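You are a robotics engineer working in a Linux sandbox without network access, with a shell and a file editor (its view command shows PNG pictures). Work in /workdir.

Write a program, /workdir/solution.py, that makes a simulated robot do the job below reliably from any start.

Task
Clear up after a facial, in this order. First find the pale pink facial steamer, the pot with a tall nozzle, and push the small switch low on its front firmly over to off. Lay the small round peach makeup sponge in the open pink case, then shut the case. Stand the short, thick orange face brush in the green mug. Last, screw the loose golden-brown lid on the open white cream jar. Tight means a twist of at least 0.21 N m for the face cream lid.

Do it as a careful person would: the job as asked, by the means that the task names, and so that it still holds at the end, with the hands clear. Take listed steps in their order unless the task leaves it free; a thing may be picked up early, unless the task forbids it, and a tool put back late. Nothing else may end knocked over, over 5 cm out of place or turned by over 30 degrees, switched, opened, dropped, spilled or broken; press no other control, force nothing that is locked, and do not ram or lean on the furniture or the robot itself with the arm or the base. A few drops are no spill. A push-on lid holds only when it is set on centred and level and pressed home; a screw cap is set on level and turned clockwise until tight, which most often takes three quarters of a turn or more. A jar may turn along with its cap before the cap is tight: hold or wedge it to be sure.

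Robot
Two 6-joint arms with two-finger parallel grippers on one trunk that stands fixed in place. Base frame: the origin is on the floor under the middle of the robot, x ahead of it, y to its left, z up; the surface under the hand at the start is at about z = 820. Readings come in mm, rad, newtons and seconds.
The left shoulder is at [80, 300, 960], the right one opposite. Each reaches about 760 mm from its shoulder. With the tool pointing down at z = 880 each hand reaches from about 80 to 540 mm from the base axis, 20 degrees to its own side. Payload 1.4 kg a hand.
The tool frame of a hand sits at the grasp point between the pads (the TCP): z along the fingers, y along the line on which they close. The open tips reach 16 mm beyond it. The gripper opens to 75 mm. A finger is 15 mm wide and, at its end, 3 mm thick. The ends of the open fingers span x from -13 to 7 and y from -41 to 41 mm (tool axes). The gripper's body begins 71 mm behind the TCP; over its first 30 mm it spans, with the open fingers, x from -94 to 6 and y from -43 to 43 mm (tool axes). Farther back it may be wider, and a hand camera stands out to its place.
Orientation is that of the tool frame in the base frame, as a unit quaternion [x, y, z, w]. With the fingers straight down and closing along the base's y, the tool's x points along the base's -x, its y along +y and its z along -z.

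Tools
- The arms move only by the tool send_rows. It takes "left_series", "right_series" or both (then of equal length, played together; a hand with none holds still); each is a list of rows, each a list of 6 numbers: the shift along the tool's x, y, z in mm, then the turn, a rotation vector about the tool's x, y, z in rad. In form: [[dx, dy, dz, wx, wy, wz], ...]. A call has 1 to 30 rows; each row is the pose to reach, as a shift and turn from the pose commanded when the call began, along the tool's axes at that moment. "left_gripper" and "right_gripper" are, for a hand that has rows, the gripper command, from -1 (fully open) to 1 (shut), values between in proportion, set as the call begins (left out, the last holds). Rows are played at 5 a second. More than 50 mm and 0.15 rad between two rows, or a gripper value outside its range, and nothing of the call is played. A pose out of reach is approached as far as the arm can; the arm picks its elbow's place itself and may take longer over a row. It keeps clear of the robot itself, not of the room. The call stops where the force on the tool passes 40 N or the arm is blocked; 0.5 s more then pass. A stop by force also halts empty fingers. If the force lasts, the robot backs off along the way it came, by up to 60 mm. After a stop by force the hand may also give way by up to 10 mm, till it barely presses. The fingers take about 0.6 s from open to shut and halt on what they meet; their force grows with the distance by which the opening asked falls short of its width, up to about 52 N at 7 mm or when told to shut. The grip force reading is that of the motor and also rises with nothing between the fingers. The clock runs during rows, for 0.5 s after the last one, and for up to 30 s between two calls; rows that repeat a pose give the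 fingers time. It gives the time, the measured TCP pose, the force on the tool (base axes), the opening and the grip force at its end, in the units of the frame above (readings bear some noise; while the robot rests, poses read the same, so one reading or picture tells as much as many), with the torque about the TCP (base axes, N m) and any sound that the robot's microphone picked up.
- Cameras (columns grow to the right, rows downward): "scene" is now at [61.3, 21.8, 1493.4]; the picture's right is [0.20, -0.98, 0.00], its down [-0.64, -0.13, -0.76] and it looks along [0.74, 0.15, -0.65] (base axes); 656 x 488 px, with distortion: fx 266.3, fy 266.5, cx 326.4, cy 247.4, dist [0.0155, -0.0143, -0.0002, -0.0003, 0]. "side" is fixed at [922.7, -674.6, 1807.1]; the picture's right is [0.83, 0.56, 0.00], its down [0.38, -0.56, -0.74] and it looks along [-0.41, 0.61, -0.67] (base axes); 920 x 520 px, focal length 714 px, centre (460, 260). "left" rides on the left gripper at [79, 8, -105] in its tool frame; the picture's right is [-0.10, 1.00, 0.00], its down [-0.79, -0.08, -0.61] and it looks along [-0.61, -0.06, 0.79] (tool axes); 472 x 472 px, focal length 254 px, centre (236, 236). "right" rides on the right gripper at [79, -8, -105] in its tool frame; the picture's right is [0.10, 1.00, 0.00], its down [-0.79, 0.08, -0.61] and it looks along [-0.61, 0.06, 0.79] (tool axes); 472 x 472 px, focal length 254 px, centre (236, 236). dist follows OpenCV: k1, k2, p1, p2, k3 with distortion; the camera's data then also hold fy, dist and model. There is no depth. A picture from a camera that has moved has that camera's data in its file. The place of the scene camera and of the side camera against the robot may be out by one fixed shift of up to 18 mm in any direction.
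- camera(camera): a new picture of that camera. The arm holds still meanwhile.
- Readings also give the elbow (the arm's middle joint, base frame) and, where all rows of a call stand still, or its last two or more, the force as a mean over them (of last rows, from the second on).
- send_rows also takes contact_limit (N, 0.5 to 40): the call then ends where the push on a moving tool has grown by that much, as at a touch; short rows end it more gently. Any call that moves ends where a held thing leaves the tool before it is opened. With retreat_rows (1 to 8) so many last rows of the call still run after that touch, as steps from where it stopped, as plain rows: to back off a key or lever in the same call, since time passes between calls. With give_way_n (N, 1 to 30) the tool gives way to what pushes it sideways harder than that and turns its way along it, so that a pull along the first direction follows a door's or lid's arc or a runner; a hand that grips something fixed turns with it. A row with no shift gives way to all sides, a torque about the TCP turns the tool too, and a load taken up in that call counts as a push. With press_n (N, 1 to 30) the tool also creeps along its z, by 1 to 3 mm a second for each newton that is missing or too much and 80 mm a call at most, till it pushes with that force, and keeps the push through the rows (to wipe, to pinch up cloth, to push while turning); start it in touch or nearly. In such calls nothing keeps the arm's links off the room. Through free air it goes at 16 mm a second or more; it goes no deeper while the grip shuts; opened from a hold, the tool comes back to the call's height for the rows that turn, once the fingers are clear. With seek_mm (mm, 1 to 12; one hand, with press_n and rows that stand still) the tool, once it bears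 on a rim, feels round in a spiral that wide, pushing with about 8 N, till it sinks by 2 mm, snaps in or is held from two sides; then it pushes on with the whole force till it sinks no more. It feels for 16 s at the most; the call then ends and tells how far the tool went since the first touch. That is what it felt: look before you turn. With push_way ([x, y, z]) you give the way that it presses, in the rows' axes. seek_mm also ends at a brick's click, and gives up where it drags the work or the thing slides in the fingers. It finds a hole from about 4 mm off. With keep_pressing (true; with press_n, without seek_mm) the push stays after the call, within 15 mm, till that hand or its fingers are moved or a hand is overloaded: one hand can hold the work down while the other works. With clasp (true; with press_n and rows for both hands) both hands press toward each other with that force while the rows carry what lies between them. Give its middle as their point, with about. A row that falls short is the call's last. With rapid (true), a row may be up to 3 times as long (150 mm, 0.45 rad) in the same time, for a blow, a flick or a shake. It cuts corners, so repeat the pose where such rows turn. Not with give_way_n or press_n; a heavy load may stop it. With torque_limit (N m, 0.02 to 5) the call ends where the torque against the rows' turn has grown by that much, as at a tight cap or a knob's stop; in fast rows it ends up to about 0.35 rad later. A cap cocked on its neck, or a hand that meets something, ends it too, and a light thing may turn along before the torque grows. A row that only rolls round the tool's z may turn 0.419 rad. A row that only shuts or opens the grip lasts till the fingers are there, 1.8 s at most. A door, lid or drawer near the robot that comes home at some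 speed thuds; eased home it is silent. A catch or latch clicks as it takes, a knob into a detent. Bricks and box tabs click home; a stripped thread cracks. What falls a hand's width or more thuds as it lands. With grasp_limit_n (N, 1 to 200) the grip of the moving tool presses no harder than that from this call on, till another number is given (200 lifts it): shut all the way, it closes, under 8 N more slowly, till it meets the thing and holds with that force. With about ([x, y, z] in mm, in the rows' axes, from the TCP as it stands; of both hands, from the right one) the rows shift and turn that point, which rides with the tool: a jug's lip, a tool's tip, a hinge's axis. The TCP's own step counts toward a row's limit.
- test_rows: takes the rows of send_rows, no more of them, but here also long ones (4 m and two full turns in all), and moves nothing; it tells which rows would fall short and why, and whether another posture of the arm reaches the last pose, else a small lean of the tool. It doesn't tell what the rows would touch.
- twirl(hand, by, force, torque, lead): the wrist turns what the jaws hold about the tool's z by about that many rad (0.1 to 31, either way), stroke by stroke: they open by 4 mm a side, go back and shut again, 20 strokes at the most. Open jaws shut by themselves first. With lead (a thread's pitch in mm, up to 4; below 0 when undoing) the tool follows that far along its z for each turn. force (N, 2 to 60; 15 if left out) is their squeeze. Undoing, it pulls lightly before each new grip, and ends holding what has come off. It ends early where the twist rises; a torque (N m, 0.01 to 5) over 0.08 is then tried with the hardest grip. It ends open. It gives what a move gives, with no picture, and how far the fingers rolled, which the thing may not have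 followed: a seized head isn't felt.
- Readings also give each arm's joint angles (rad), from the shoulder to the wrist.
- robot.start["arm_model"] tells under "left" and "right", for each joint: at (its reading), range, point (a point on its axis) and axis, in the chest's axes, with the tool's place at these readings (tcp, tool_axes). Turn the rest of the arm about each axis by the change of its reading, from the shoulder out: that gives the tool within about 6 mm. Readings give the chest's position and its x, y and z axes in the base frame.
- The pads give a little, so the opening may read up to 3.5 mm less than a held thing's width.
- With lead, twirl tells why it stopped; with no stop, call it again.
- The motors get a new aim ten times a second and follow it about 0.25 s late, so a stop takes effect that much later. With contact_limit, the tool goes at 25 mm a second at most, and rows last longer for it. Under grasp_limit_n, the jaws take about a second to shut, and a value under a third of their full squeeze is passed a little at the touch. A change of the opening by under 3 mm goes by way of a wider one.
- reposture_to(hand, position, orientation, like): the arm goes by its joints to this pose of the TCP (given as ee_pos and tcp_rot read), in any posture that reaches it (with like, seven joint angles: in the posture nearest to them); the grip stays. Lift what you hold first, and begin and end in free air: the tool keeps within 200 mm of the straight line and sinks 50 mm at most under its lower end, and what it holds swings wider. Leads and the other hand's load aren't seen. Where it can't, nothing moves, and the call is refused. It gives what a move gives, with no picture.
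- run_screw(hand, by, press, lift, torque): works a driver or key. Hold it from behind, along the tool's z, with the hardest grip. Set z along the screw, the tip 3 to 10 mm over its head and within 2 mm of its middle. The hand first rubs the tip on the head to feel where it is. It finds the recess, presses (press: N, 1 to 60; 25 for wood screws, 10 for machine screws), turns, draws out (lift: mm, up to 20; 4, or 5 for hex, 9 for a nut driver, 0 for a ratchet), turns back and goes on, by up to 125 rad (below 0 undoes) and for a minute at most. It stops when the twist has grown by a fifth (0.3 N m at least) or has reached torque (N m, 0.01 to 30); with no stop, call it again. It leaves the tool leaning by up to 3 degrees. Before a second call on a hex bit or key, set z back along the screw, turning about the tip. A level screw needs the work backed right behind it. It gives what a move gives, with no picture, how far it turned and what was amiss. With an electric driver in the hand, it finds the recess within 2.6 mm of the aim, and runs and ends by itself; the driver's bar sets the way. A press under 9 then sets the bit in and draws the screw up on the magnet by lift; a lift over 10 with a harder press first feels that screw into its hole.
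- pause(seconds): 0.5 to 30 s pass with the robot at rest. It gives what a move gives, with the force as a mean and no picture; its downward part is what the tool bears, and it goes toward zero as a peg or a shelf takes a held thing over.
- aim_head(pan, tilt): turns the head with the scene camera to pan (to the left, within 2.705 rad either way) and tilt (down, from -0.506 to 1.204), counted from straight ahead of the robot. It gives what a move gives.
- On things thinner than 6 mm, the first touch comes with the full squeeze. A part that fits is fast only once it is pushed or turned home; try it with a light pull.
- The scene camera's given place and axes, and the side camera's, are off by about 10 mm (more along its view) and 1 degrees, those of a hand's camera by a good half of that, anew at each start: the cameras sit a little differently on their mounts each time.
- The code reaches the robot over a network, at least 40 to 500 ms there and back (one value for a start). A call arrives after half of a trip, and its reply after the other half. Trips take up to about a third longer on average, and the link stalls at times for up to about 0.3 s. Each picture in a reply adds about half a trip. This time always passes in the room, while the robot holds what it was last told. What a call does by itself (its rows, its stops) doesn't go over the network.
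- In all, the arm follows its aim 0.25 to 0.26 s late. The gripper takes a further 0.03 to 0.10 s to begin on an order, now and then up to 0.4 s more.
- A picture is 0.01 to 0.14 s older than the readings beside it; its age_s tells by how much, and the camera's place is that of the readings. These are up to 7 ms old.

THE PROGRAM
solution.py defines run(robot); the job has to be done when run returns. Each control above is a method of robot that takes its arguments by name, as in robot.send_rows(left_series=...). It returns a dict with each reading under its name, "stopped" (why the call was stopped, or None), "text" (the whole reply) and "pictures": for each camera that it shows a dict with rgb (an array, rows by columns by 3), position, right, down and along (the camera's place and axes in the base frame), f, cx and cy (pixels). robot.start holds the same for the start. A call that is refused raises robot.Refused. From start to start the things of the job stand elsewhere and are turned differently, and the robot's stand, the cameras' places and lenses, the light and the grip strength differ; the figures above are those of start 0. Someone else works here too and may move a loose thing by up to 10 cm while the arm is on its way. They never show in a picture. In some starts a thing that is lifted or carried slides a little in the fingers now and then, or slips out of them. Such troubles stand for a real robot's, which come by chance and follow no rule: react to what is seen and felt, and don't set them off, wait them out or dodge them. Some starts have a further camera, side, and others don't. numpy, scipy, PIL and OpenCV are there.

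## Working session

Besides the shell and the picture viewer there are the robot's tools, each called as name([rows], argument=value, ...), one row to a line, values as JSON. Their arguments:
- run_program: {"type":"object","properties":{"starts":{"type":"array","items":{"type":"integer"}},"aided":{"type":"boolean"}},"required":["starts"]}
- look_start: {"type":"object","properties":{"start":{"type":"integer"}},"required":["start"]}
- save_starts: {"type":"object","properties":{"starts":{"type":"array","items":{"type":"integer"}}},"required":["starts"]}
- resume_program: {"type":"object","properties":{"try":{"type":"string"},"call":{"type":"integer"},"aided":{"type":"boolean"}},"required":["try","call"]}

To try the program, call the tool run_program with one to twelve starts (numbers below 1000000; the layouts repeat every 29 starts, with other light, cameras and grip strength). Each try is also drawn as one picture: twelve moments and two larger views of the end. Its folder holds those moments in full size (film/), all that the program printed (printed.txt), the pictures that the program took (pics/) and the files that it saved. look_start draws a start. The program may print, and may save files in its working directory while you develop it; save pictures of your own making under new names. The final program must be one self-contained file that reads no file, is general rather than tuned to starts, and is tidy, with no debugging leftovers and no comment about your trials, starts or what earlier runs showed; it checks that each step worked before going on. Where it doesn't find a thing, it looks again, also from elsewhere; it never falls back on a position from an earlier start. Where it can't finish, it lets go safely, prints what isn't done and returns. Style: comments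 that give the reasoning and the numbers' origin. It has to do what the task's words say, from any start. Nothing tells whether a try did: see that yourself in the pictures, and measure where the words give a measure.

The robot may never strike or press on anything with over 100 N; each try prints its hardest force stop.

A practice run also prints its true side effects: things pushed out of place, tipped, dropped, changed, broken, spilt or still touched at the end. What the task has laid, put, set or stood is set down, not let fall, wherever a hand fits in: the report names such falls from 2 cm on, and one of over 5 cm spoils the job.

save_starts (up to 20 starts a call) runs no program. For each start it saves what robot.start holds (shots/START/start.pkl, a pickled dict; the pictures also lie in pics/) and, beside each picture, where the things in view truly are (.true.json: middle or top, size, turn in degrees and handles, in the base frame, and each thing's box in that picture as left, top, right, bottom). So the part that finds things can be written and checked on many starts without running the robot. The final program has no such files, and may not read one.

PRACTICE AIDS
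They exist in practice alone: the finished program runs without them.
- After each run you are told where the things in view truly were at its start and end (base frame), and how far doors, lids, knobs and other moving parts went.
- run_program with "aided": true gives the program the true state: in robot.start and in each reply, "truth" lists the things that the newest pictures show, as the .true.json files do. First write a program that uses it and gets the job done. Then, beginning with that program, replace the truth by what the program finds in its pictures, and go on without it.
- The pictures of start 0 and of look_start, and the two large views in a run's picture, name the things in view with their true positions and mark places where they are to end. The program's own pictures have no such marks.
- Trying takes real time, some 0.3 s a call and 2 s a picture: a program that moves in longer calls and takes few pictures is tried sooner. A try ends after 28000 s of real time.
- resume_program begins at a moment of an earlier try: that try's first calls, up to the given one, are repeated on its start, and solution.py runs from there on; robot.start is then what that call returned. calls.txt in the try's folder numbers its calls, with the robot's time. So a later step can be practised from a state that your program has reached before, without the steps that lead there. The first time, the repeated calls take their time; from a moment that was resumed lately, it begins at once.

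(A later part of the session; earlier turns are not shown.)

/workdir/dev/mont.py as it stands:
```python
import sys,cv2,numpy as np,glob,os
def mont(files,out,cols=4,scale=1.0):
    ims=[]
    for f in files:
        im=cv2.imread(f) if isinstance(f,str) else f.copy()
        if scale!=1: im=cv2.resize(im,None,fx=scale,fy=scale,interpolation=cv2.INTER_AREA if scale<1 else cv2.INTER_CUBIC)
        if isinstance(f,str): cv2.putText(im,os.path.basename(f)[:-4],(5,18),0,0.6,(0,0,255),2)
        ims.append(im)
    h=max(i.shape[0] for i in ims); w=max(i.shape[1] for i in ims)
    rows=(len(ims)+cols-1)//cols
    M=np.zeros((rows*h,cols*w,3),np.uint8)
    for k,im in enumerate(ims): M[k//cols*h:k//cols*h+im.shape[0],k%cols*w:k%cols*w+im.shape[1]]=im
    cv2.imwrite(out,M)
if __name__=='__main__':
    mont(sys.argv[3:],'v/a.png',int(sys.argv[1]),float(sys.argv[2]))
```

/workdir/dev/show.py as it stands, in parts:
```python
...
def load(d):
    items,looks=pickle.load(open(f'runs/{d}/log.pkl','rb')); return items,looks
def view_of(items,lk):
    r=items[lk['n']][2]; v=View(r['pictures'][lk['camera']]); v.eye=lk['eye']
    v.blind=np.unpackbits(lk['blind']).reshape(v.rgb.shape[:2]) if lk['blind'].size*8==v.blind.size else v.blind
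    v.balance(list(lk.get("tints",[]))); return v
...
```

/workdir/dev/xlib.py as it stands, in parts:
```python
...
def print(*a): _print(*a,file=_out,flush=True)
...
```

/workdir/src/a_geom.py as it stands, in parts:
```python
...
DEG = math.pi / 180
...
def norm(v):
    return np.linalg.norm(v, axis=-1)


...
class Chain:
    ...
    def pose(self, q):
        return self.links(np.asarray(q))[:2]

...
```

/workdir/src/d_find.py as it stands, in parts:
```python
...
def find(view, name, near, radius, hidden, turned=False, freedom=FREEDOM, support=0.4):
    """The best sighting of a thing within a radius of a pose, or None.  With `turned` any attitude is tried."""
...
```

```bash
cd /workdir && cat src/j_steps.py src/l_job.py
```

```text
# ------------------------------------------------------------------------------------------------- the steamer

def plan_switch(bench, height):
    """The fingers lie one above the other, the lower tip on the counter and the upper one at a height."""
    azimuth, lean, roll, rise = grid(np.arange(-60, 61, 7.5) * DEG, np.arange(30, 62, 3) * DEG, [-90 * DEG, 90 * DEG],
                                     [0.5, 1.5, 4])
    pose = bench["switch"]
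    R = about_z(pose[5]) @ tool_axes(azimuth, lean, roll)
    inward = heading(pose[5])
    out = 55 * unit(np.outer(rise, UP) - inward - R[:, :, 2])
    cost = 3 * (1 - R[:, :, 2] @ inward) + 0.1 * rise
    p = place([-7, 0, 0], pose) + height / 2 * UP - R @ TIP
    obstacles = bench.obstacles("switch") + solids("switch", pose)[1:]
    return min((plan_contact(arm, p, R, out, cost, 8, obstacles, 6, 24, TABLE - 24) for arm in bench.arms),
               key=lambda plan: plan.cost)


def switch_off(bench):
    """Push the rocker's lower half, which stands out while it is on, till it clicks over.

    It has to be met 7 to 10 mm above the counter, or the steamer slides away first.  The stretched arm cannot hold
    a height that well, so the lower finger glides on the counter and the gap between the fingers sets the height.
    """
    bench.need("switch")
    height = (8.3, 7.3, 9.3)[bench.tries % 3]
    plan = approach(bench, "switch", lambda: plan_switch(bench, height), 12, stops=(1.0, 0.55))
    arm, inward, arm.heard = plan.arm, heading(bench["switch"][5]), ""
    face = aimed(bench, plan, "switch")

    def depth():
        return (arm.pose()[0] - face) @ inward

    arm.jaws(height / abs(plan.R[2, 1]) - 6)  # each fingertip is 3 mm thick
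    arm.settle(face - 10 * inward + 6 * UP, plan.R, 3.0)
    arm.play([(face - 10 * inward, plan.R)] * 4, push=np.outer([1, 2, 2.5, 2.5], -UP))
    force = 2.0  # against the friction of the counter and the joints; it grows whenever the tip lags
    while "click" not in arm.heard and depth() < 7 and force < 20:  # the rocker's edge travels 3 mm
        was = depth()
        arm.play([(face + (was + step) * inward, plan.R) for step in (1, 2, 3)], push=force * inward - 2.5 * UP)
        force += 1.5 * (depth() < was + 2)
    arm.play([(face + (-12 * inward + 8 * UP) * share, plan.R) for share in (0, 0.5, 1)])
    arm.line(face + plan.out, plan.R)
    if "click" not in arm.heard:
        raise Trouble("the switch did not click over")
    bench.belief.put("switch", np.append(bench["switch"][:6], -9 * DEG), [5, 5, .4, .004, .004, .05, .05])


# ----------------------------------------------------------------------------------------- the sponge and case

def plan_sponge_drop(bench, arm, grip):
    R, tilt = uprights(grip, orientations(np.arange(-30, 61, 6), np.arange(-30, 31, 10))[0], 35 * DEG)
    k, fall = grid(np.arange(len(R)), [1.0, 9, 17, 26, 35])
    R, tilt = R[k], tilt[k]
    height = 3 + fall + np.hypot(SPONGE_R * np.sin(tilt), SPONGE_H / 2 * np.cos(tilt))
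    p = bench["case"][:3] + np.outer(height, UP) - R @ grip.point(SPONGE_H / 2)
    cost = (tilt / (25 * DEG)) ** 2 + (fall / 14) ** 2
    return plan_contact(arm, p, R, np.outer(np.maximum(48 - fall, 22), UP), cost, 58, bench.obstacles("sponge"), 2, 8)


def pat(bench, spot):
    """Press lightly on a spot over the case with the shut fingertips."""
    R = orientations(np.arange(-20, 56, 5), np.arange(-30, 31, 15))[0]
    plan = min((plan_contact(arm, spot - 6 * UP - R @ TIP, R, np.tile(45 * UP, (len(R), 1)), 1 + R[:, 2, 2], 0,
                             bench.obstacles(), 1, 8) for arm in bench.arms), key=lambda plan: plan.cost)
    if plan.cost == np.inf:
        raise Trouble("there is no way to get a finger at the sponge")
    bench.travel(plan.arm, plan.p + plan.out, plan.R, 0)
    plan.arm.settle(plan.p + 12 * UP, plan.R, 2.0)
    plan.arm.play([(plan.p, plan.R)] * 4, push=np.outer([1, 2, 3, 4], -UP))
    plan.arm.line(plan.p + plan.out, plan.R, 10)


def sponge_inside(bench):
    """Whether the sponge is seen to lie in the case, below its rim.  If it is caught on the rim, it is patted in."""
    for _ in range(4):
        bench.look(bench.inspect(middle("case", bench["case"]), 90), "case")
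        view, case = bench.view, bench["case"]
        walls = np.zeros_like(view.blind)
        paint(walls, hulls(view, "case", case)[0])
        paint(walls, view.project(place(case_ring(CASE_H, 4), case)), 0)
        if (view.eye[0] - place(HINGE, case)) @ attitude(case)[:, 1] > 0:  # seen from behind its lid
            paint(walls, hulls(view, "case", case)[1])
        sighting = find(view, "sponge", np.append(case[:3] + 3 * UP, np.zeros(4)), 40, view.blind | walls,
                        freedom=np.array([30, 30, 15, 0.2, 0.2, 0.01, 0.01]))
        if not sighting:
            return False
        top = max(shape("sponge", sighting.pose)[0], key=lambda point: point[2])
        if top[2] < TABLE + CASE_H + 2:
            return True
        inner = np.array([CASE_L - 16, CASE_W - 16, 60])
        pat(bench, place(np.clip((top - case[:3]) @ attitude(case), -inner, inner), case))
    raise Trouble("the sponge stays on the case's rim")


def stow_sponge(bench):
    bench.need("case")
    if "sponge" in bench.known or not sponge_inside(bench):
        bench.need("sponge")
        if norm(bench["sponge"][:2] - bench["case"][:2]) < CASE_L:  # it showed from elsewhere, and is in there
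            bench.known.remove("sponge")
        else:
            lay_sponge(bench)
    bench.put_away.add("sponge")


def lay_sponge(bench):
    level = orientations(np.arange(0, 56, 5))
    if plan_pick(bench, "sponge", level, plan_sponge_drop).cost > 4.5:
        # No grip suits both places, so it is first brought to where both hands reach it from any side.
        between_arms, any_way = np.array([400.0, 0.0]), orientations(np.arange(-40, 56, 5), np.arange(-16, 17, 8), 6)
        arm = pick(bench, "sponge", any_way, lambda *args: plan_set_down(*args, between_arms))
        set_down(bench, arm, between_arms)
        bench.need("sponge")
    arm = pick(bench, "sponge", level, plan_sponge_drop)
    plan = approach(bench, "case", lambda: plan_sponge_drop(bench, arm, arm.held), stops=(1.0, 0.9))
    arm.settle(aimed(bench, plan, "case") + 0.5 * plan.out, plan.R, 1.5)
    arm.settle(aimed(bench, plan, "case"), plan.R, 1.5)
    release(arm, 59, plan.out)
    if not sponge_inside(bench):
        raise Lost("sponge")


def plan_shut(bench):
    """A fingertip's way from behind the open lid, along its arc, till it lies shut."""
    pose = bench["case"]
    angles = np.append(np.arange(pose[6], 4 * DEG, -8 * DEG), 0)
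    spots = np.array([place(swung([0, -20, 40.5], angle), pose) for angle in angles])
    normals = np.array([attitude(pose) @ rot([-angle, 0, 0])[:, 2] for angle in angles])
    R = orientations(np.arange(-20, 56, 7.5), (-30, -15, 0, 15, 30), 15)[0]
    others, best = bench.obstacles("case"), Plan()

    def touching(arm, R, step):
        """Where the tool is when it touches the lid at one of the angles, and how far its tip then stands off."""
        lid, off = solids("case", np.append(pose[:6], angles[step]))[1:], np.zeros(len(R))
        for _ in range(3):
            p = spots[step] + np.outer(off, normals[step]) - R @ TIP
            off -= np.minimum(clearance(arm, p, R, 0, lid), 0) * 1.3
        return spots[step] + np.outer(off, normals[step]) - R @ TIP, off

    for arm in bench.arms:
        ends = [spots[0] + 15 * normals[0] + 35 * UP, spots[0] + 15 * normals[0], spots[len(spots) // 2], spots[-1]]
        able = R[np.all([arm.reaches(end - R @ TIP, R) for end in ends], 0)]
        if not len(able):
            continue
        p, off = touching(arm, able, 0)
        last = touching(arm, able, -1)[0]
        cost = off / 6 + (1 + able[:, 2, 2]) + 0.3 * (arm in bench.parked) + 0.5 * strain(arm, last, able)
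        cost += cramped(clearance(arm, last, able, 0, others), 8, 25)
        plan = plan_contact(arm, p + 13 * normals[0], able, np.tile(35 * UP, (len(able), 1)), cost, 0,
                            bench.obstacles(), 5, 10)
        if plan.cost < best.cost:
            best, plan.sequel = plan, [touching(arm, plan.R[None], k)[0][0] - plan.p for k in range(len(angles))]
    return best


def shut_case(bench):
    bench.need("case")
    plan = approach(bench, "case", lambda: plan_shut(bench), 0, stops=(1.0, 1.0))
    arm, start, arm.heard = plan.arm, aimed(bench, plan, "case"), ""
    arm.settle(start, plan.R, 2.0)
    arm.play([(start + offset, plan.R) for offset in plan.sequel])
    shut = start + plan.sequel[-1]
    for force in (3, 6, 10, 15):  # its catch takes at about 4 N
        if "click" not in arm.heard:
            arm.play([(shut, plan.R)] * 3, push=-force * UP)
    arm.play([(shut + height * UP, plan.R) for height in (0, 10, 25, 45)])
    bench.belief.put("case", np.append(bench["case"][:6], 0), ON_COUNTER + [0, 0, 0, 0, 0, 0, 0.1])
    if "case" not in bench.look(bench.inspect(middle("case", bench["case"]), 100), "case"):
        bench.known.remove("case")
    if "click" not in arm.heard or bench["case"][6] > 12 * DEG:
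        raise Trouble("the case did not click shut")


# --------------------------------------------------------------------------------------------------- the brush

def plan_brush_drop(bench, arm, grip):
    R, tilt = uprights(grip, orientations(np.arange(-60, 76, 5))[0], 8 * DEG)
    p = bench["mug"][:3] + 5 * UP - R @ grip.point(0) - 55 * R @ grip.axis() * [1, 1, 0]
    return plan_contact(arm, p, R, np.tile(112 * UP, (len(R), 1)), (tilt / (6 * DEG)) ** 2, 36,
                        bench.obstacles("brush"), 3, 12)


def brush_inside(bench):
    """Whether the brush's colour shows in and just over the mug's mouth, and not beside it."""
    bench.look(bench.inspect(place([0, 0, MUG_H], bench["mug"]), 80), "mug")
    view, shares = bench.view, []
    for radius in (MUG_R + 4, MUG_R + 30):
        mouth = np.zeros_like(view.blind)
        ring = view.project(place(lathe([(MUG_H, radius), (HEIGHT["brush"] + 8, radius)]), bench["mug"]))
        paint(mouth, cv2.convexHull(ring.astype(np.float32))[:, 0])
        shares.append((view.colour("brush") * (mouth > view.blind)).sum())
    scale = view.focal[0] / norm(place([0, 0, MUG_H], bench["mug"]) - view.eye[0])
    return shares[0] > max(200 * scale ** 2, 0.8 * shares[1])  # its head alone shows 350 square millimetres


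def stand_brush(bench):
    bench.need("mug")
    if "brush" in bench.known or not brush_inside(bench):
        bench.need("brush")
        arm = pick(bench, "brush", orientations(np.arange(0, 51, 5)), plan_brush_drop)
        plan = approach(bench, "mug", lambda: plan_brush_drop(bench, arm, arm.held), stops=(1.0, 0.97))
        arm.settle(aimed(bench, plan, "mug") + 0.2 * plan.out, plan.R, 3)
        arm.settle(aimed(bench, plan, "mug"), plan.R, 1.5)
        release(arm, 36, 55 * unit(UP - plan.R[:, 2]))
        if not brush_inside(bench):
            raise Lost("brush")
    bench.put_away.add("brush")
# ----------------------------------------------------------------------------------------------------- the job

STEPS = (("switch the steamer off", switch_off), ("lay the sponge in the case", stow_sponge),
         ("shut the case", shut_case), ("stand the brush in the mug", stand_brush),
         ("screw the lid tight on the jar", screw_lid))


def prepare(bench):
    """Find all the things, and have the left hand's camera place them: the head's is up to 25 mm out."""
    if not bench.tries:
        for arm in bench.arms:  # a hand may start right beside a thing, so it first goes up
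            arm.view(bench.robot.start)
            arm.line(arm.pose()[0] + [-30, 0, 120], tool_axes(0.0, 10 * DEG), 30)
    bench.search(*THINGS)
    for name in ("mug", "brush", "jar", "lid", "case", "sponge"):
        if name in bench.known and norm(bench[name][:2] - bench.arms[0].chain.foot[:2]) < 660:
            bench.survey(bench.arms[0], name)


def back_off(bench, trouble):
    """After a mishap: set down what is held, draw the hand away, and forget the place that proved wrong."""
    if isinstance(trouble, Lost):
        bench.known.discard(trouble.name)
    for arm in set(bench.arms) - bench.parked:
        if arm.held:
            set_down(bench, arm, arm.pose()[0])
        else:
            arm.jaws(OPEN if arm.width > 5 else 0)
            arm.shift(40 * unit(0.5 * UP - arm.pose()[1][:, 2]))
        arm.rebase()


def attempt(bench, step):
    """Try a step up to six times.  Returns what went wrong the last time, or None if it is done."""
    last = None
    for bench.tries in range(6):
        try:
            if last:
                back_off(bench, last)
            return step(bench)
        except (Trouble, bench.robot.Refused) as trouble:
            last = trouble
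    with suppress(Trouble, bench.robot.Refused):
        back_off(bench, last)
    return last


def run(robot):
    bench = Bench(robot)
    attempt(bench, prepare)
    for index, (_, step) in enumerate(STEPS):
        trouble = attempt(bench, step)
        if trouble:
            print(f"Not done: {'; '.join(words for words, _ in STEPS[index:])}.  Stopped because {trouble}.")
            return
    print("All done.")
```

```bash
cd /workdir && cat src/k_lid.py; cat dev/wrap.py dev/full.py dev/ed.py; ls dev
```

```text
# ----------------------------------------------------------------------------------------------------- the lid
# No second hand fits at the jar, so the hand that turns the lid also holds the jar, by pressing it on the counter.
# The jar then bears 0.008 N m for each newton before it turns along.

TIGHT = 0.21  # N m, from the task
ROLL_FRICTION = 0.05  # N m of the twist reading that the wrist itself takes
FIRM = 36.0  # a press that stays safely under the robot's stop at 40 N
NEAR = 365.0  # the shoulder can give that press up to this far from its axis


def lid_poses(grip, foot, R, turns):
    """Tool poses that hold the lid with its foot at a point, turned clockwise by some angles."""
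    return [(foot - A @ grip.point(0), A) for A in about_z(-np.asarray(turns, float)) @ R]


def free_turn(bench, arm, p, R, foot):
    """For tool poses at the lid, how far they can turn clockwise about the jar's axis, up to 120 degrees."""
    free, going = np.zeros(len(R)), np.arange(len(R))
    for turn in np.arange(10, 121, 10) * DEG:
        A, spots = about_z(-turn) @ R[going], foot + (p[going] - foot) @ about_z(-turn).T
        able = arm.reaches(spots, A)
        if able.any():
            able[able] = clearance(arm, spots[able], A[able], OPEN, bench.obstacles("lid", "jar")) > 12
        going = going[able]
        free[going] = turn
        if not len(going):
            break
    return free


def plan_lid_seat(bench, arm, grip):
    R = uprights(grip, orientations(np.arange(-10, 51, 5))[0], 0)[0]
    seat = bench["jar"][:3] + JAR_H * UP
    R = R[arm.reaches(seat - R @ grip.point(0), R)]
    if not len(R):
        return Plan()
    p = seat - R @ grip.point(0)
    free = free_turn(bench, arm, p, R, seat)
    # The way in starts so far up and out that the camera sees the whole jar past the lid's near edge.
    outward, camera = unit(-R[:, :, 0] * [1, 1, 0]), R @ (arm.mount[0] - grip.point(0))
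    slope = (norm(camera[:, :2]) - LID_R) / np.maximum(camera[:, 2], 1)
    out = 55 * UP + np.maximum(LID_R + NECK_R + 10 - 55 * slope, 0)[:, None] * outward
    cost = cramped(free, 35 * DEG, 100 * DEG) + 2 * (1 + R[:, 2, 2])
    return plan_contact(arm, p, R, out, cost, 70, bench.obstacles("lid", "jar"), 5, 20)


def twist(arm, foot, R, turns, forces):
    """Turn the lid through some angles while pressing it down.  Returns the twist that it bears at the end."""
    turns, forces = np.broadcast_arrays(turns, forces)
    arm.play(lid_poses(arm.held, foot, R, turns), push=np.outer(forces, -UP), at=arm.held.point(0))
    return arm.torque[2] - ROLL_FRICTION


@contextmanager
def on_jar(bench, arm):
    """For work with the lid on the jar.  Whatever happens, the lid is let go there, and then looked at."""
    try:
        yield
    finally:
        if arm.held:
            foot = release(arm, OPEN, 45 * unit(0.5 * UP - arm.pose()[1][:, 2]))
            bench.belief.put("lid", [*foot[:2], TABLE + SUNK, 0, 0, 0, 0], [10, 10, 6, 0.1, 0.1, 0.01, 0.01])
            bench.belief.put("jar", standing(*foot[:2]), ON_COUNTER)
            bench.known = bench.known - {"jar"} | {"lid"}
    if "lid" not in bench.look(arm, "lid") and "lid" not in bench.look(bench.inspect(bench["lid"][:3]), "lid"):
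        raise Lost("lid")


def seat_lid(bench):
    """Set the lid on the jar and give it its first turn.

    The lid has half a millimetre of play on the neck, less than the arm can aim.  So it is tipped, hooked over the
    neck with its low edge, and levelled while it draws the light jar along, which centres the jar under it.
    """
    if bench["lid"][2] < TABLE + 20:  # else an earlier try left it askew on the jar, which it hides
        bench.need("jar")
    arm = pick(bench, "lid", orientations(np.arange(0, 51, 5)), plan_lid_seat)
    bench.known.add("jar")
    plan = approach(bench, "jar", lambda: plan_lid_seat(bench, arm, arm.held), stops=(1.0, 1.0))
    grip, home = arm.held, bench["jar"][:3]
    bench.jar_home = bench.jar_home or [home]
    level = uprights(grip, plan.R[None], 0)[0][0]
    outward = unit(-level[:, 0] * [1, 1, 0])

    def tipped(ahead, height, tilt):
        R = rot(tilt * DEG * np.cross(outward, UP)) @ level
        return home + ahead * outward + (JAR_H + height) * UP - R @ grip.point(0), R

    arm.line(*tipped(-5, 22, 10))
    arm.settle(*tipped(-5, 8, 10))
    arm.settle(*tipped(-5, 1, 10), 1.5, step=2)
    foot = home + 7 * outward + SUNK * UP
    turn = free_turn(bench, arm, *map(np.array, zip(*lid_poses(grip, foot, level, [0]))), foot)[0]
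    with on_jar(bench, arm):
        arm.play([tipped(*row) for row in np.linspace([-5, 1, 10], [3, -1, 10], 6)])
        arm.play([tipped(*row) for row in np.linspace([3, -1, 10], [7, -10, 0], 8)])
        twist(arm, foot, level, 0, [2.5, 5, 7.5, 10])
        twist(arm, foot, level, np.linspace(0, turn, 22), np.linspace(10, 14, 22))
        twist(arm, foot, level, turn, [10, 7, 3, 0])
    if abs(bench["lid"][2] - TABLE - SUNK) > 4 or norm(bench["lid"][3:5]) > 5 * DEG:
        raise Trouble("the lid does not sit down on the jar")
    bench.put_away.add("jar")


def plan_stroke(bench):
    """A grip on the lid from which the hand can turn far and press hard."""
    pose, hold = bench["lid"], HOLDS["lid"]
    axes, leans, _ = orientations(np.arange(0, 46, 5))
    plans = []
    for arm in bench.arms:
        spots = place([0, 0, hold.height], pose) - axes @ hold.pad
        able = arm.reaches(spots, axes)
        if able.any():
            p, R = spots[able], axes[able]
            cost = cramped(free_turn(bench, arm, p, R, pose[:3]), 25 * DEG, 120 * DEG)
            cost += (leans[able] / (10 * DEG) - 1) ** 2 + norm(pose[:2] - arm.chain.foot[:2]) / 50
            plans.append(plan_contact(arm, p, R, 45 * unit(0.5 * UP - R[:, :, 2]), cost, OPEN, bench.obstacles("lid"),
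                                      5, 20))
    return min(plans, key=lambda plan: plan.cost, default=Plan())


def plan_slide(bench, goals):
    """A grip on the lid by which the capped jar can be slid straight to one of some places."""
    pose, hold, obstacles = bench["lid"], HOLDS["lid"], bench.obstacles("lid")
    R = orientations(np.arange(0, 51, 5))[0]
    p, out, best = place([0, 0, hold.height], pose) - R @ hold.pad, 45 * unit(0.5 * UP - R[:, :, 2]), Plan()
    for goal in goals:
        way = np.append(goal[:2] - pose[:2], 0)
        track = pose[:3] + np.outer(np.linspace(0.2, 1, 9), way)
        room = min([solid.distance(track).min() - JAR_R for solid in obstacles] + [50])
        for arm in bench.arms:
            able = arm.reaches(p, R) & arm.reaches(p + way, R) & arm.reaches(p + way + out, R)
            if able.any():
                gap = np.min([clearance(arm, p[able] + t * way, R[able], OPEN, obstacles) for t in (0.3, 0.6, 1)], 0)
                cost = norm(way) / 100 + cramped(room, 8, 50) + cramped(gap, 5, 20) + (1 + R[able, 2, 2])
                plan = plan_contact(arm, p[able], R[able], out[able], cost + strain(arm, p[able] + way, R[able]),
                                    OPEN, obstacles, 5, 20)
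                if plan.cost < best.cost:
                    best, plan.sequel = plan, goal
    return best


def slide_jar(bench, goals):
    plan = take(bench, "lid", lambda: plan_slide(bench, goals))
    p, R = plan.arm.pose()
    with on_jar(bench, plan.arm):
        plan.arm.settle(p + np.append(plan.sequel[:2] - plan.arm.held.pose[:2], 0), R, 4.0, step=7)


def stroke(bench, arm, twists):
    """Press hard on the held lid and turn it in steps, keeping the run of high twists that it has borne."""
    (p, R), foot, force = arm.pose(), arm.held.pose[:3], FIRM - bench.tries
    turns = np.arange(0, free_turn(bench, arm, p[None], R[None], foot)[0] + DEG, 15 * DEG)

    def sunk():  # under this load the arm reads a centimetre too low, and the press has to count from there
        now, axes = arm.pose()
        return np.append(foot[:2], (now + axes @ arm.held.point(0))[2])

    twist(arm, foot, R, 0, np.linspace(5, force, 6))
    twist(arm, sunk(), R, 0, [force] * 2)
    for start, end in zip(turns, turns[1:]):
        torque = twist(arm, sunk(), R, np.linspace(start, end, 5)[1:], force)
        # The free thread takes 0.04 N m.  From its seat on the twist rises by 0.011 a degree, so within three
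        # such steps the jar turns along.
        twists = twists + [torque] if torque > 0.14 else []
        if len(twists) == 3:
            break
    twist(arm, foot, R, end, np.linspace(force - 8, 0, 5))
    return twists


def tighten(bench):
    """Turn the lid stroke by stroke.  Returns the twist at which the jar began to turn along with it."""
    twists = []
    for _ in range(8):
        arm = take(bench, "lid", lambda: plan_stroke(bench), squeeze=200).arm
        with on_jar(bench, arm):
            twists = stroke(bench, arm, twists)
        if len(twists) == 3:
            return np.mean(twists[1:])
    raise Trouble("the lid turns without coming tight")


def screw_lid(bench):
    """Cap the jar, slide it to where the arm can press hardest, tighten it there, and slide it back."""
    bench.need("lid")
    if "jar" not in bench.put_away:
        seat_lid(bench)
    if bench.twist < TIGHT:
        foot = min((arm.chain.foot for arm in bench.arms), key=lambda foot: norm(bench["lid"][:2] - foot[:2]))
        goals = foot + NEAR * heading(np.arange(-50, 51, 5) * DEG)
        goals[:, 0] = np.maximum(goals[:, 0], bench.front() + JAR_R + 25)
        cost = norm(goals[:, :2] - bench["lid"][:2]) + 6 * norm(goals[:, :2] - foot[:2])
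        goals = goals[np.argsort(cost)[:7 + 3 * bench.tries]]
        gain = norm(bench["lid"][:2] - foot[:2]) - norm(goals[0][:2] - foot[:2])
        if gain > 15 and plan_slide(bench, goals).cost < np.inf:
            slide_jar(bench, goals)
        bench.twist = tighten(bench)
    if norm(bench["lid"][:2] - bench.jar_home[0][:2]) > 20:
        slide_jar(bench, bench.jar_home)
    if bench.twist < TIGHT:
        raise Trouble(f"the jar turns along at {bench.twist:.2f} N m")

# ==== development wrapper
import pickle, time as _time, traceback
np.set_printoptions(suppress=True, precision=1, linewidth=220)
_out = open('out.txt', 'w')
def note(*a): print(*[str(x).replace('\n', ' | ') for x in a], file=_out, flush=True)
class _Log:
    def __init__(s, robot):
        s.r = robot; s.items = [('start', {}, robot.start)]; s.start = robot.start; s.Refused = robot.Refused; s.n = 0
    def __getattr__(s, name):
        f = getattr(s.r, name)
        def g(**k):
            out = f(**k); s.n += 1; s.items.append((name, k, out))
            extra = {a: b for a, b in out.items() if 'sound' in a or 'heard' in a or 'reach' in a or 'short' in a}
            if out.get('stopped') or extra: note(f'#{s.n}', name, 'STOPPED', out.get('stopped'), extra)
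            return out
        return g
_looks = []
_absorb, _learn, _find, _look = Belief.absorb, Bench.learn, find, Bench.look
_found = []
def find(view, name, *a, **k):
    s = _find(view, name, *a, **k)
    if s: s.sup0 = s.support
    _found.append((name, s, view.eye)); return s
def _learn2(self, view, camera, eye_of, wanted, lost):
    before = {n: self[n] for n in self.known}
    seen = _learn(self, view, camera, eye_of, wanted, lost)
    _looks.append(dict(n=self.robot.n, tints=sum([a.tints[:-1] for a in self.arms if a.side == camera], []), camera=camera, eye=view.eye, blind=np.packbits(view.blind), found=[(n, s and s.pose, s and (s.overlap, s.sup0), e, s and s.pixels[s.weight > .3]) for n, s, e in _found], belief={n: self[n] for n in self.known}))
    txt = ' '.join(f"{n}:{s.overlap:.2f}/{s.sup0:.2f}" + (f"/{norm(self[n][:3] - before[n][:3]):.1f}" if n in before else '') if s else f"{n}:-" for n, s, e in _found); _found.clear()
    note(f'#{self.robot.n} look', camera, wanted if camera != 'scene' else '', txt)
    for a in self.arms:
        if a.held and a.side == camera: note('    held', a.held.point(HOLDS[a.held.name].height), np.degrees(np.arcsin(a.held.axis()[:2])), 'w', a.width)
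    return seen
Bench.learn = _learn2
def _absorb2(self, camera, eye_of, sightings, sure):
    before = {s.name: (self[s.name].copy(), self.spread(s.name)[:2].max()) for s in sightings}
    m = _absorb(self, camera, eye_of, sightings, sure)
    if len(m) < len(sightings): note('    DROPPED', [s.name for s in sightings if s not in m])
    far = [n for n, (p, sp) in before.items() if norm(self[n][:2] - p[:2]) > max(12, 3 * sp)]
    if far: note('    MOVED', far)
    return m
Belief.absorb = _absorb2
_travel = Bench.travel
def _travel2(self, arm, p, R, width=None):
    note(f'#{self.robot.n} travel', arm.side, p, 'q', np.degrees(arm.chain.solve(p, R)[0]).round(), 'lean', round(math.degrees(math.acos(-R[2, 2])))); return _travel(self, arm, p, R, width)
Bench.travel = _travel2
_settle = Arm.settle
def _settle2(self, p, R, *a, **k):
    n = self.robot.n; r = _settle(self, p, R, *a, **k); q, A = self.pose()
    note(f'#{self.robot.n} settle {self.robot.n - n}x', p, 'err', q - p, np.degrees(rotvec(A @ R.T)), 'F', self.force); return r
Arm.settle = _settle2
def truth_of(robot, *names):
    for nm, k, r in robot.items[::-1]:
        if 'truth' in r:
            T = {t['name']: t for t in r['truth'] if 'centre' in t}
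            return [(T[k]['centre'], T[k].get('yaw'), T[k].get('tilt')) if k in T else None for k in names]
_play = Arm.play
def _play2(self, poses, width=None, push=None, at=TIP):
    _play(self, poses, width, push, at)
    if push is not None and not self.held:
        T = [t for nm, k, r in self.robot.items[-1:] for t in r.get('truth', []) if t['name'] == 'steamer switch']
        note(f'#{self.robot.n} push', np.reshape(push, (-1, 3))[-1], 'lag', self.pose()[0] - poses[-1][0], 'tip', self.pose()[0] + self.pose()[1] @ TIP, T and (T[0]['pivot'], T[0]['now']))
    if self.held and self.held.name == 'lid' and len(poses) and (push is not None or (self.pose()[0] + self.pose()[1] @ self.held.point(0))[2] < TABLE + 49):
        p, R = self.pose(); T = truth_of(self.robot, 'face cream lid', 'face cream jar'); r = self.robot.items[-1][2]
        note(f'#{self.robot.n} lid', None if push is None else -np.ravel(push)[-1], p + R @ self.held.point(0), 'F', np.array(r.get(self.side + '_mean force', self.force)), 'Tz', self.torque[2], 'w', self.width, 'gap', np.degrees(self.aim - self.q).round(2).tolist(), T and [t and (*map(int, t[0]), int(t[1]), t[2]) for t in T], T and all(T) and round((T[0][1] - T[1][1]) % 360))
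Arm.play = _play2
_attempt, _back_off = attempt, back_off
def attempt(bench, step):
    note('=====', step.__name__, f'#{bench.robot.n}'); return _attempt(bench, step)
def back_off(bench, trouble):
    note('!!!!!', f'#{bench.robot.n}', repr(trouble), [f.name for f in traceback.extract_tb(trouble.__traceback__)][1:]); print('!', bench.robot.n, str(trouble)[:50]); return _back_off(bench, trouble)
def _noted(f):
    def g(*a, **k):
        r = f(*a, **k); note('   ', f.__name__, '->', r); return r
    return g
tighten, sponge_inside, brush_inside = map(_noted, (tighten, sponge_inside, brush_inside))
def _wrap(main):
    def run(robot):
        robot = _Log(robot)
        try: main(robot)
        except Exception: note(traceback.format_exc()[-900:]); print(traceback.format_exc()[-200:])
        finally:
            note('cpu', _time.process_time())
            pickle.dump((robot.items, _looks), open('log.pkl', 'wb'))
    return run
run = _wrap(run)
def sub(path, old, new, count=1):
    path='/workdir/'+path; s=open(path).read(); assert old in s, (path, old); open(path,'w').write(s.replace(old,new,count))
def cut(path, a, b, new):
    path='/workdir/'+path; s=open(path).read(); i=s.index(a); j=s.index(b,i) if b else len(s); open(path,'w').write(s[:i]+new+s[j:])
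b1.py
b2.py
b3.py
b4.py
b5.py
b6.py
b7.py
b8.py
b9.py
c1.py
c10.py
c11.py
c12.py
c13.py
c14.py
c2.py
c3.py
c4.py
c5.py
c6.py
c7.py
c8.py
c9.py
cams.py
col.py
e1.py
e2.py
e3.py
ed.py
fing.pkl
fing.py
fing2.py
full.py
g2.py
grip_view.py
kin.py
lib.py
lidonly.py
mont.py
plan1.py
plan2.py
plan3.py
plan4.py
plan5.py
plan6.py
pnp.pkl
pnp.py
pnp2.py
pnp3.py
replay.py
show.py
stiff.py
stiff2.py
stiff3.py
stiff4.py
t1.py
t2.py
t3.py
t4.py
t5.py
t6.py
t7.py
views.pkl
vis0.py
wrap.py
x1.py
x2.py
x3.py
xlib.py
z1.py
z2.py
```

```bash
cd /workdir && ls runs | tail -12 && cat dev/show.py dev/lib.py && sed -n '/===== switch_off/,/===== stow/p' runs/022_start1/out.txt | cut -c1-200
```

```text
020_start8
020_start9
021_start11
021_start15
021_start20
021_start9
022_start1
022_start10
022_start12
022_start22
022_start27
022_start28
from lib import *
def load(d):
    items,looks=pickle.load(open(f'runs/{d}/log.pkl','rb')); return items,looks
def view_of(items,lk):
    r=items[lk['n']][2]; v=View(r['pictures'][lk['camera']]); v.eye=lk['eye']
    v.blind=np.unpackbits(lk['blind']).reshape(v.rgb.shape[:2]) if lk['blind'].size*8==v.blind.size else v.blind
    v.balance(list(lk.get("tints",[]))); return v
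if __name__=='__main__':
    items,looks=load(sys.argv[1]); ims=[]
    for lk in looks:
        if str(lk['n']) in sys.argv[3:] or len(sys.argv)==3:
            v=view_of(items,lk); n=sys.argv[2]
            if n=='all': im=draw(v,[Fake(k,p) for k,p in lk['belief'].items() if ((np.vstack(shape(k,p))-v.eye[0])@v.eye[1][:,2]).min()>10],1)
            else:
                if n not in lk['belief'] or not v.shows(v.project(middle(n,lk['belief'][n])),v.blind*0): continue
                s=Fake(n,lk['belief'][n])
                for f in lk['found']:
                    if f[0]==n and f[1] is not None: s.pixels=f[4]; s.weight=np.ones(len(f[4]))
                im=crop(v,s,380,14)
            cv2.putText(im,str(lk['n']),(5,18),0,.6,(0,0,255),2); ims.append(im)
    mont(ims,'v/a.png',4)
import pickle,sys,glob,json,time,os
sys.path.insert(0,'/workdir/dev'); sys.path.insert(0,'/workdir')
from mont import mont
for _f in sorted(glob.glob('/workdir/src/[a-y]_*.py')): exec(compile(open(_f).read(),_f,'exec'))
np.set_printoptions(suppress=True,precision=2,linewidth=200)
def poses_of(T):
    """true poses from a list of truth entries"""
    D={}
    for t in T: D[t['name']+('_top' if 'top' in t else '')]=t
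    P={}
    for k,n in(('makeup sponge','sponge'),('silicone face brush','brush'),('face cream lid','lid'),('face cream jar','jar')):
        if k in D: P[n]=standing(*D[k]['centre'][:2])
    if 'tooth mug' in D: t=D['tooth mug']; P['mug']=standing(*(np.array(t['centre'])-17.5*heading(t['yaw']*DEG))[:2],t['yaw']*DEG)
    if 'mint mug_top' in D: P['mug']=standing(*D['mint mug_top']['top'][:2],D['mint mug_top']['yaw']*DEG)
    if 'travel soap case lid' in D:
        t=D['travel soap case lid']; ax=np.array(t['axis']); yaw=math.atan2(-ax[1],-ax[0])
        c=np.array(t['pivot'])-34*heading(yaw+math.pi/2); P['case']=standing(c[0],c[1],yaw,t['now']*DEG)
    for k in('travel soap case','travel soap case_top'):
        if k in D and 'case' in P: t=D[k]; P['case'][:2]=t.get('centre',t.get('top'))[:2]
    if 'steamer switch' in D:
        t=D['steamer switch']; P['switch']=standing(*t['pivot'][:2],0,t['now']*DEG)
    return P
def start_truth(i):
    T=[]
    for j in (i%29,i%29+29):
        for f in glob.glob(f'/workdir/shots/{j}/pics/*.true.json'): T+=json.load(open(f))['things']
    P=poses_of(T); P.setdefault('mug',standing(450,520)); P.setdefault('lid',standing(P['sponge'][0]-140,P['sponge'][1]+60))
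    return P
def draw(view,items,scale=2,box=None):
    im=cv2.resize(view.rgb[...,::-1].astype(np.uint8),None,fx=scale,fy=scale,interpolation=cv2.INTER_CUBIC)
    for s in items:
        if s is None: continue
        for h in hulls(view,s.name,s.pose): cv2.polylines(im,[(((h+.5)*scale-.5)*16).astype(np.int32)],True,(255,0,0),1,cv2.LINE_AA,4)
        if hasattr(s,'pixels') and scale>2:
            for p,w in zip(s.pixels,s.weight):
                if w>.3: cv2.circle(im,tuple((((p+.5)*scale-.5)*16).astype(int).tolist()),16,(0,0,255),-1,cv2.LINE_AA,4)
    if box is not None: im=im[max(0,int(box[1]*scale)):int(box[3]*scale),max(0,int(box[0]*scale)):int(box[2]*scale)]
    return im
def crop(view,s,out=380,pad=10):
    r=np.vstack(hulls(view,s.name,s.pose)); c=(r.min(0)+r.max(0))/2; h=(r.max(0)-r.min(0)).max()/2+pad; k=out/(2*h)
    M=np.float32([[k,0,out/2-k*c[0]],[0,k,out/2-k*c[1]]])
    im=cv2.warpAffine(view.rgb[...,::-1].astype(np.uint8),M,(out,out),flags=cv2.INTER_CUBIC)
    f=lambda p:((np.asarray(p)-c)*k+out/2)*16
    for hh in hulls(view,s.name,s.pose): cv2.polylines(im,[f(hh).astype(np.int32)],True,(255,0,0),1,cv2.LINE_AA,4)
    if hasattr(s,'pixels'):
        for p,w in zip(s.pixels,s.weight):
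            if w>.3: cv2.circle(im,tuple(f(p).astype(int).tolist()),20,(0,0,255),-1,cv2.LINE_AA,4)
    return im
class Fake:
    def __init__(s,name,pose): s.name=name; s.pose=pose
===== switch_off #15
#15 travel left [646.  139.5 980.7] q [-20.  39.  27. -28.   3. -57.] lean 40
#17 look left ('switch',) brush:0.95/0.98/1.4 lid:0.98/0.94/2.6 sponge:0.96/1.00/3.4 switch:0.90/0.78/3.2
#17 travel left [740.8 112.4 884.7] q [-18.  25.  35. -64.  -3. -92.] lean 54
#19 look left ('switch',) switch:0.94/0.65/0.5
#20 settle 1x [749.2 110.9 861.7] err [0.4 0.1 1.1] [-0.2 -0.3 -0.2] F [-7.4  2.5  0.8]
#21 look left ('switch',) switch:0.95/0.64/0.4
#24 settle 2x [749.5 108.9 839.5] err [ 0.1 -0.6 -2.6] [-0. -0. -0.] F [ 4.2 -1.6 -2.9]
#25 push [-0.  -0.  -2.5] lag [-3.1  1.2 -3.2] tip [758.2 105.3 820.6] ([777.0, 115.0, 836.0], 9.0)
#26 push [ 2.   0.  -2.5] lag [-1.2  3.4 -3.2] tip [760.1 107.5 820.7] ([777.0, 115.0, 836.0], 9.0)
#27 push [ 3.5  0.  -2.5] lag [-0.5  4.  -3.1] tip [762.8 108.2 820.9] ([777.0, 115.0, 836.0], 9.0)
#28 push [ 3.5  0.  -2.5] lag [-0.4  4.1 -3.1] tip [765.4 108.3 820.9] ([777.0, 115.0, 836.0], 9.0)
#29 push [ 3.5  0.  -2.5] lag [-1.2  4.3 -3. ] tip [767.2 108.6 821. ] ([777.0, 115.0, 836.0], 9.0)
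#30 send_rows STOPPED stopped in row 4 (left hand): the force on the tool passed its limit at 40 N (the readings are from after the stop); the commanded pose is now the measured one {}
!!!!! #30 Trouble('stopped in row 4 (left hand): the force on the tool passed its limit at 40 N (the readings are from after the stop); the commanded pose is now the measured one') ['switch_off', '_pl
#31 send_rows STOPPED None {'heard': 'click'}
#33 travel left [740.  112.4 884.3] q [-18.  25.  35. -64.  -3. -92.] lean 54
#35 look left ('switch',) switch:0.94/0.65/0.2
#40 settle 5x [748.9 110.7 861.2] err [0.7 0.5 1. ] [-0.3 -0.  -0. ] F [-6.3  1.5  0.4]
#41 look left ('switch',) switch:0.94/0.59/0.3
#43 settle 1x [750.  108.8 839. ] err [ 0.1 -0.9  1.8] [-0.3 -0.1 -0.2] F [-1.   0.1  2. ]
#44 push [-0.  -0.  -2.5] lag [-2.9  1.3 -3.3] tip [758.9 105.1 820.1] ([777.0, 115.0, 836.0], 9.0)
#45 push [ 2.   0.  -2.5] lag [-1.6  2.6 -3.4] tip [760.4 106.5 820.1] ([777.0, 115.0, 836.0], 9.0)
#46 push [ 3.5  0.  -2.5] lag [-0.   4.3 -3. ] tip [763.4 108.3 820.5] ([777.0, 115.0, 836.0], 9.0)
#47 push [ 3.5  0.  -2.5] lag [ 1.   3.9 -3.2] tip [767.5 107.9 820.4] ([777.0, 115.0, 836.0], 9.0)
#48 push [ 3.5  0.  -2.5] lag [-1.3  4.2 -3.3] tip [769.2 108.2 820.2] ([777.0, 115.0, 836.0], 8.8)
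#49 push [ 5.   0.  -2.5] lag [-0.6  4.1 -2.7] tip [771.6 108.1 820.8] ([778.0, 119.0, 836.0], 8.8)
#50 push [ 5.   0.  -2.5] lag [-1.4  3.9 -3.4] tip [773.1 107.9 820. ] ([780.0, 121.0, 836.0], 8.5)
#51 push [ 6.5  0.  -2.5] lag [-1.1  4.1 -2.8] tip [775.  108.2 820.6] ([781.0, 121.0, 836.0], 8.4)
#52 push [ 8.   0.  -2.5] lag [ 1.6  7.4 -2.6] tip [779.8 111.6 820.9] ([786.0, 127.0, 836.0], 8.8)
!!!!! #54 Trouble('the switch did not click over') ['switch_off']
#56 travel left [740.5 112.3 885.3] q [-18.  25.  35. -64.  -3. -92.] lean 54
#58 look left ('switch',) switch:0.91/0.65/14.8
#59 settle 1x [758.8 122.  862.2] err [-1.2  0.5 -1. ] [ 0.1  0.6 -0. ] F [-10.1   1.6   1.4]
#60 look left ('switch',) switch:0.92/0.65/0.4
#65 settle 4x [760. 121. 840.] err [-0.5  0.3 -1.7] [ 0.  0. -0.] F [ 6.8 -1.6 -2.4]
#66 push [-0.  -0.  -2.5] lag [-3.9  1.2 -2.6] tip [767.8 117.3 821.6] ([787.0, 127.0, 836.0], 9.0)
#67 push [ 2.  -0.1 -2.5] lag [-1.1  1.  -2.9] tip [769.9 117.1 821.6] ([787.0, 127.0, 836.0], 9.0)
#68 push [ 3.5 -0.2 -2.5] lag [-1.8  1.8 -2.5] tip [771.  117.8 822. ] ([787.0, 127.0, 836.0], 9.0)
#69 push [ 5.  -0.3 -2.5] lag [ 2.6  2.8 -2.4] tip [776.7 118.7 822.4] ([787.0, 127.0, 836.0], 9.0)
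#70 send_rows STOPPED None {'heard': 'click'}
#70 push [ 5.  -0.3 -2.5] lag [ 1.3  2.5 -2.4] tip [780.8 118.1 822.3] ([787.0, 127.0, 836.0], -9.0)
===== stow_sponge #72
```

```bash
cd /workdir && cat > dev/d1.py <<'E'
from show import *
for d in sorted(glob.glob('runs/0[12][0-9]_*'))[-22:]:
    d=d[5:]
    try: items,looks=load(d)
    except Exception as e: continue
    row=[]
    for lk in looks:
        for f in lk['found']:
            if f[0]=='switch' and f[1] is not None and lk['camera']!='scene':
                dist=norm(f[1][:3]-f[3][0])
                if dist<330: row.append(f"#{lk['n']} d{dist:.0f} {math.degrees(f[1][6]):.0f}")
    print(d,' | '.join(row[:9]))
E
python3 dev/d1.py; python3 dev/show.py 022_start1 switch 17 19 21 35 41 58 60
```

```text
019_start0 #17 d280 8 | #20 d194 11 | #24 d169 10
019_start1 #17 d287 9 | #32 d189 9 | #41 d292 7 | #43 d189 8 | #51 d295 6 | #53 d191 9 | #71 d190 8 | #77 d294 5 | #79 d191 9
019_start2 #19 d285 9 | #21 d194 9 | #26 d169 9 | #41 d193 10 | #47 d176 9 | #115 d329 -9
019_start3 #21 d196 10 | #23 d175 10
019_start5 #19 d290 7 | #22 d206 9 | #25 d183 9 | #35 d277 -9 | #37 d254 -10
019_start6 #19 d293 7 | #21 d208 8 | #23 d184 8 | #35 d279 -8 | #38 d253 -9 | #130 d262 -7 | #132 d329 -7 | #135 d313 -7
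020_start1 #17 d326 6 | #19 d192 8 | #23 d173 8
020_start10 #21 d281 8 | #23 d184 9 | #25 d173 8 | #43 d318 -7
020_start11 #19 d183 10 | #22 d159 11 | #40 d329 -10 | #46 d311 -10 | #146 d238 -14 | #148 d305 -10 | #152 d285 -9 | #215 d306 -9
020_start7 #17 d286 8 | #19 d198 11 | #21 d174 10 | #35 d267 -9
020_start8 #21 d291 7 | #24 d205 8 | #27 d184 8 | #40 d320 -8 | #42 d303 -8
020_start9 #21 d194 10 | #24 d176 10 | #38 d271 -8 | #40 d248 -10
021_start11 #28 d270 8 | #30 d263 7 | #45 d302 7 | #47 d308 9 | #50 d289 8 | #108 d305 10
021_start15 #30 d288 7 | #32 d287 7 | #47 d266 8 | #49 d297 6 | #51 d278 6 | #104 d295 6
021_start20 #31 d297 9 | #34 d292 8 | #50 d246 10 | #52 d288 8 | #55 d273 9
021_start9 
022_start1 #17 d325 5 | #19 d194 8 | #21 d175 8 | #35 d194 9 | #41 d173 9 | #58 d191 9 | #60 d174 9
022_start10 #21 d283 8 | #23 d182 9 | #27 d173 8 | #52 d325 -9 | #96 d320 -8
022_start12 #21 d184 11 | #24 d160 10
022_start22 #21 d277 8 | #23 d193 11 | #26 d169 10 | #75 d245 -6 | #77 d265 -7 | #79 d241 -7
022_start27 #19 d284 8 | #21 d199 11 | #23 d174 10
022_start28 #19 d283 8 | #22 d193 9 | #26 d172 11 | #47 d314 -7
```

View /workdir/v/a.png

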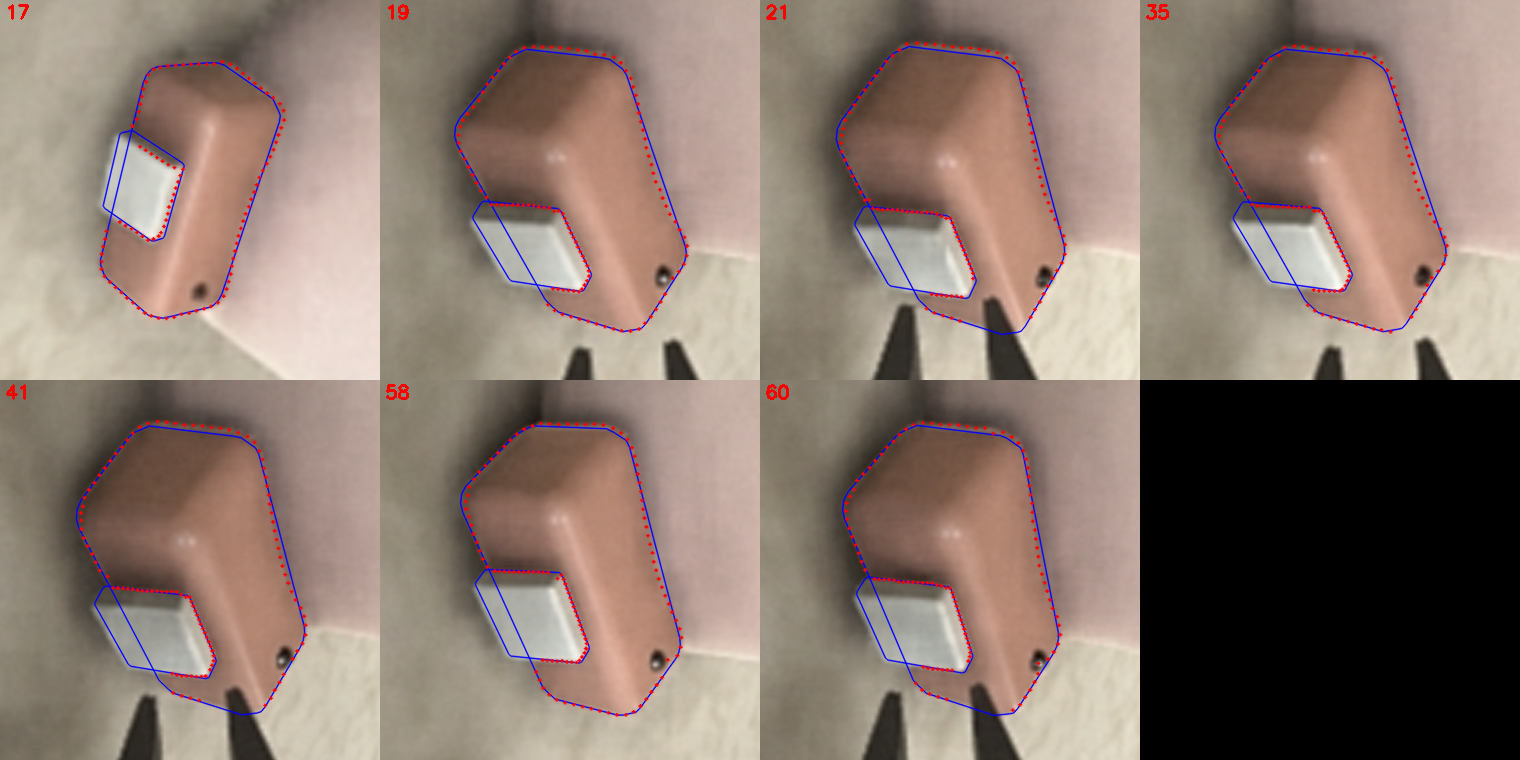

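```bash
cd /workdir && cat > dev/d2.py <<'E'
from show import *
for d in sorted(glob.glob('runs/0[12][0-9]_*'))[-22:]:
    d=d[5:]
    items,looks=load(d)
    row=[]
    for lk in looks:
        for f in lk['found']:
            if f[0]=='switch' and f[1] is not None and lk['camera']!='scene':
                dist=norm(f[1][:3]-f[3][0])
                if dist<(260 if f[1][6]<0 else 200):
                    v=view_of(items,lk); r=[]
                    for h in (0,-9,9):
                        g=lk['belief']['switch'].copy(); g[6]=h*DEG
                        s=find(v,'switch',g,45,v.blind); r.append(s and round(math.degrees(s.pose[6])))
                    row.append(f"d{dist:.0f} {math.degrees(f[1][6]):.0f}:{r}")
    if row: print(d,' | '.join(row[:5]))
E
python3 dev/d2.py
```

```text
019_start0 d194 11:[6, -2, 11] | d169 10:[7, 1, 10]
019_start1 d189 9:[5, -1, 9] | d189 8:[5, -1, 9] | d191 9:[5, -2, 10] | d190 8:[4, -1, 8] | d191 9:[5, -1, 9]
019_start2 d194 9:[6, 0, 9] | d169 9:[6, -1, 10] | d193 10:[6, 0, 10] | d176 9:[4, -2, 9]
019_start3 d196 10:[6, -2, 10] | d175 10:[8, 2, 11]
019_start5 d183 9:[3, -3, 10] | d254 -10:[-1, -10, 8]
019_start6 d184 8:[3, -3, 9] | d253 -9:[0, -9, 9]
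020_start1 d192 8:[5, -1, 9] | d173 8:[5, 0, 9]
020_start10 d184 9:[6, 0, 9] | d173 8:[5, 2, 8]
020_start11 d183 10:[6, -1, 10] | d159 11:[8, 2, 11] | d238 -14:[-9, -15, -4]
020_start7 d198 11:[6, -1, 11] | d174 10:[7, 2, 11]
020_start8 d184 8:[1, -5, 8]
020_start9 d194 10:[6, -2, 10] | d176 10:[7, 2, 10] | d248 -10:[-1, -10, 7]
022_start1 d194 8:[4, -2, 9] | d175 8:[6, 0, 9] | d194 9:[4, -3, 9] | d173 9:[7, -1, 10] | d191 9:[5, -1, 10]
022_start10 d182 9:[6, 0, 9] | d173 8:[5, 0, 9]
022_start12 d184 11:[8, 3, 11] | d160 10:[8, 4, 10]
022_start22 d193 11:[7, -1, 11] | d169 10:[8, 3, 10] | d245 -6:[0, -7, 8] | d241 -7:[-1, -8, 8]
022_start27 d199 11:[6, -2, 11] | d174 10:[7, 3, 11]
022_start28 d193 9:[6, 0, 9] | d172 11:[8, 2, 11]
```

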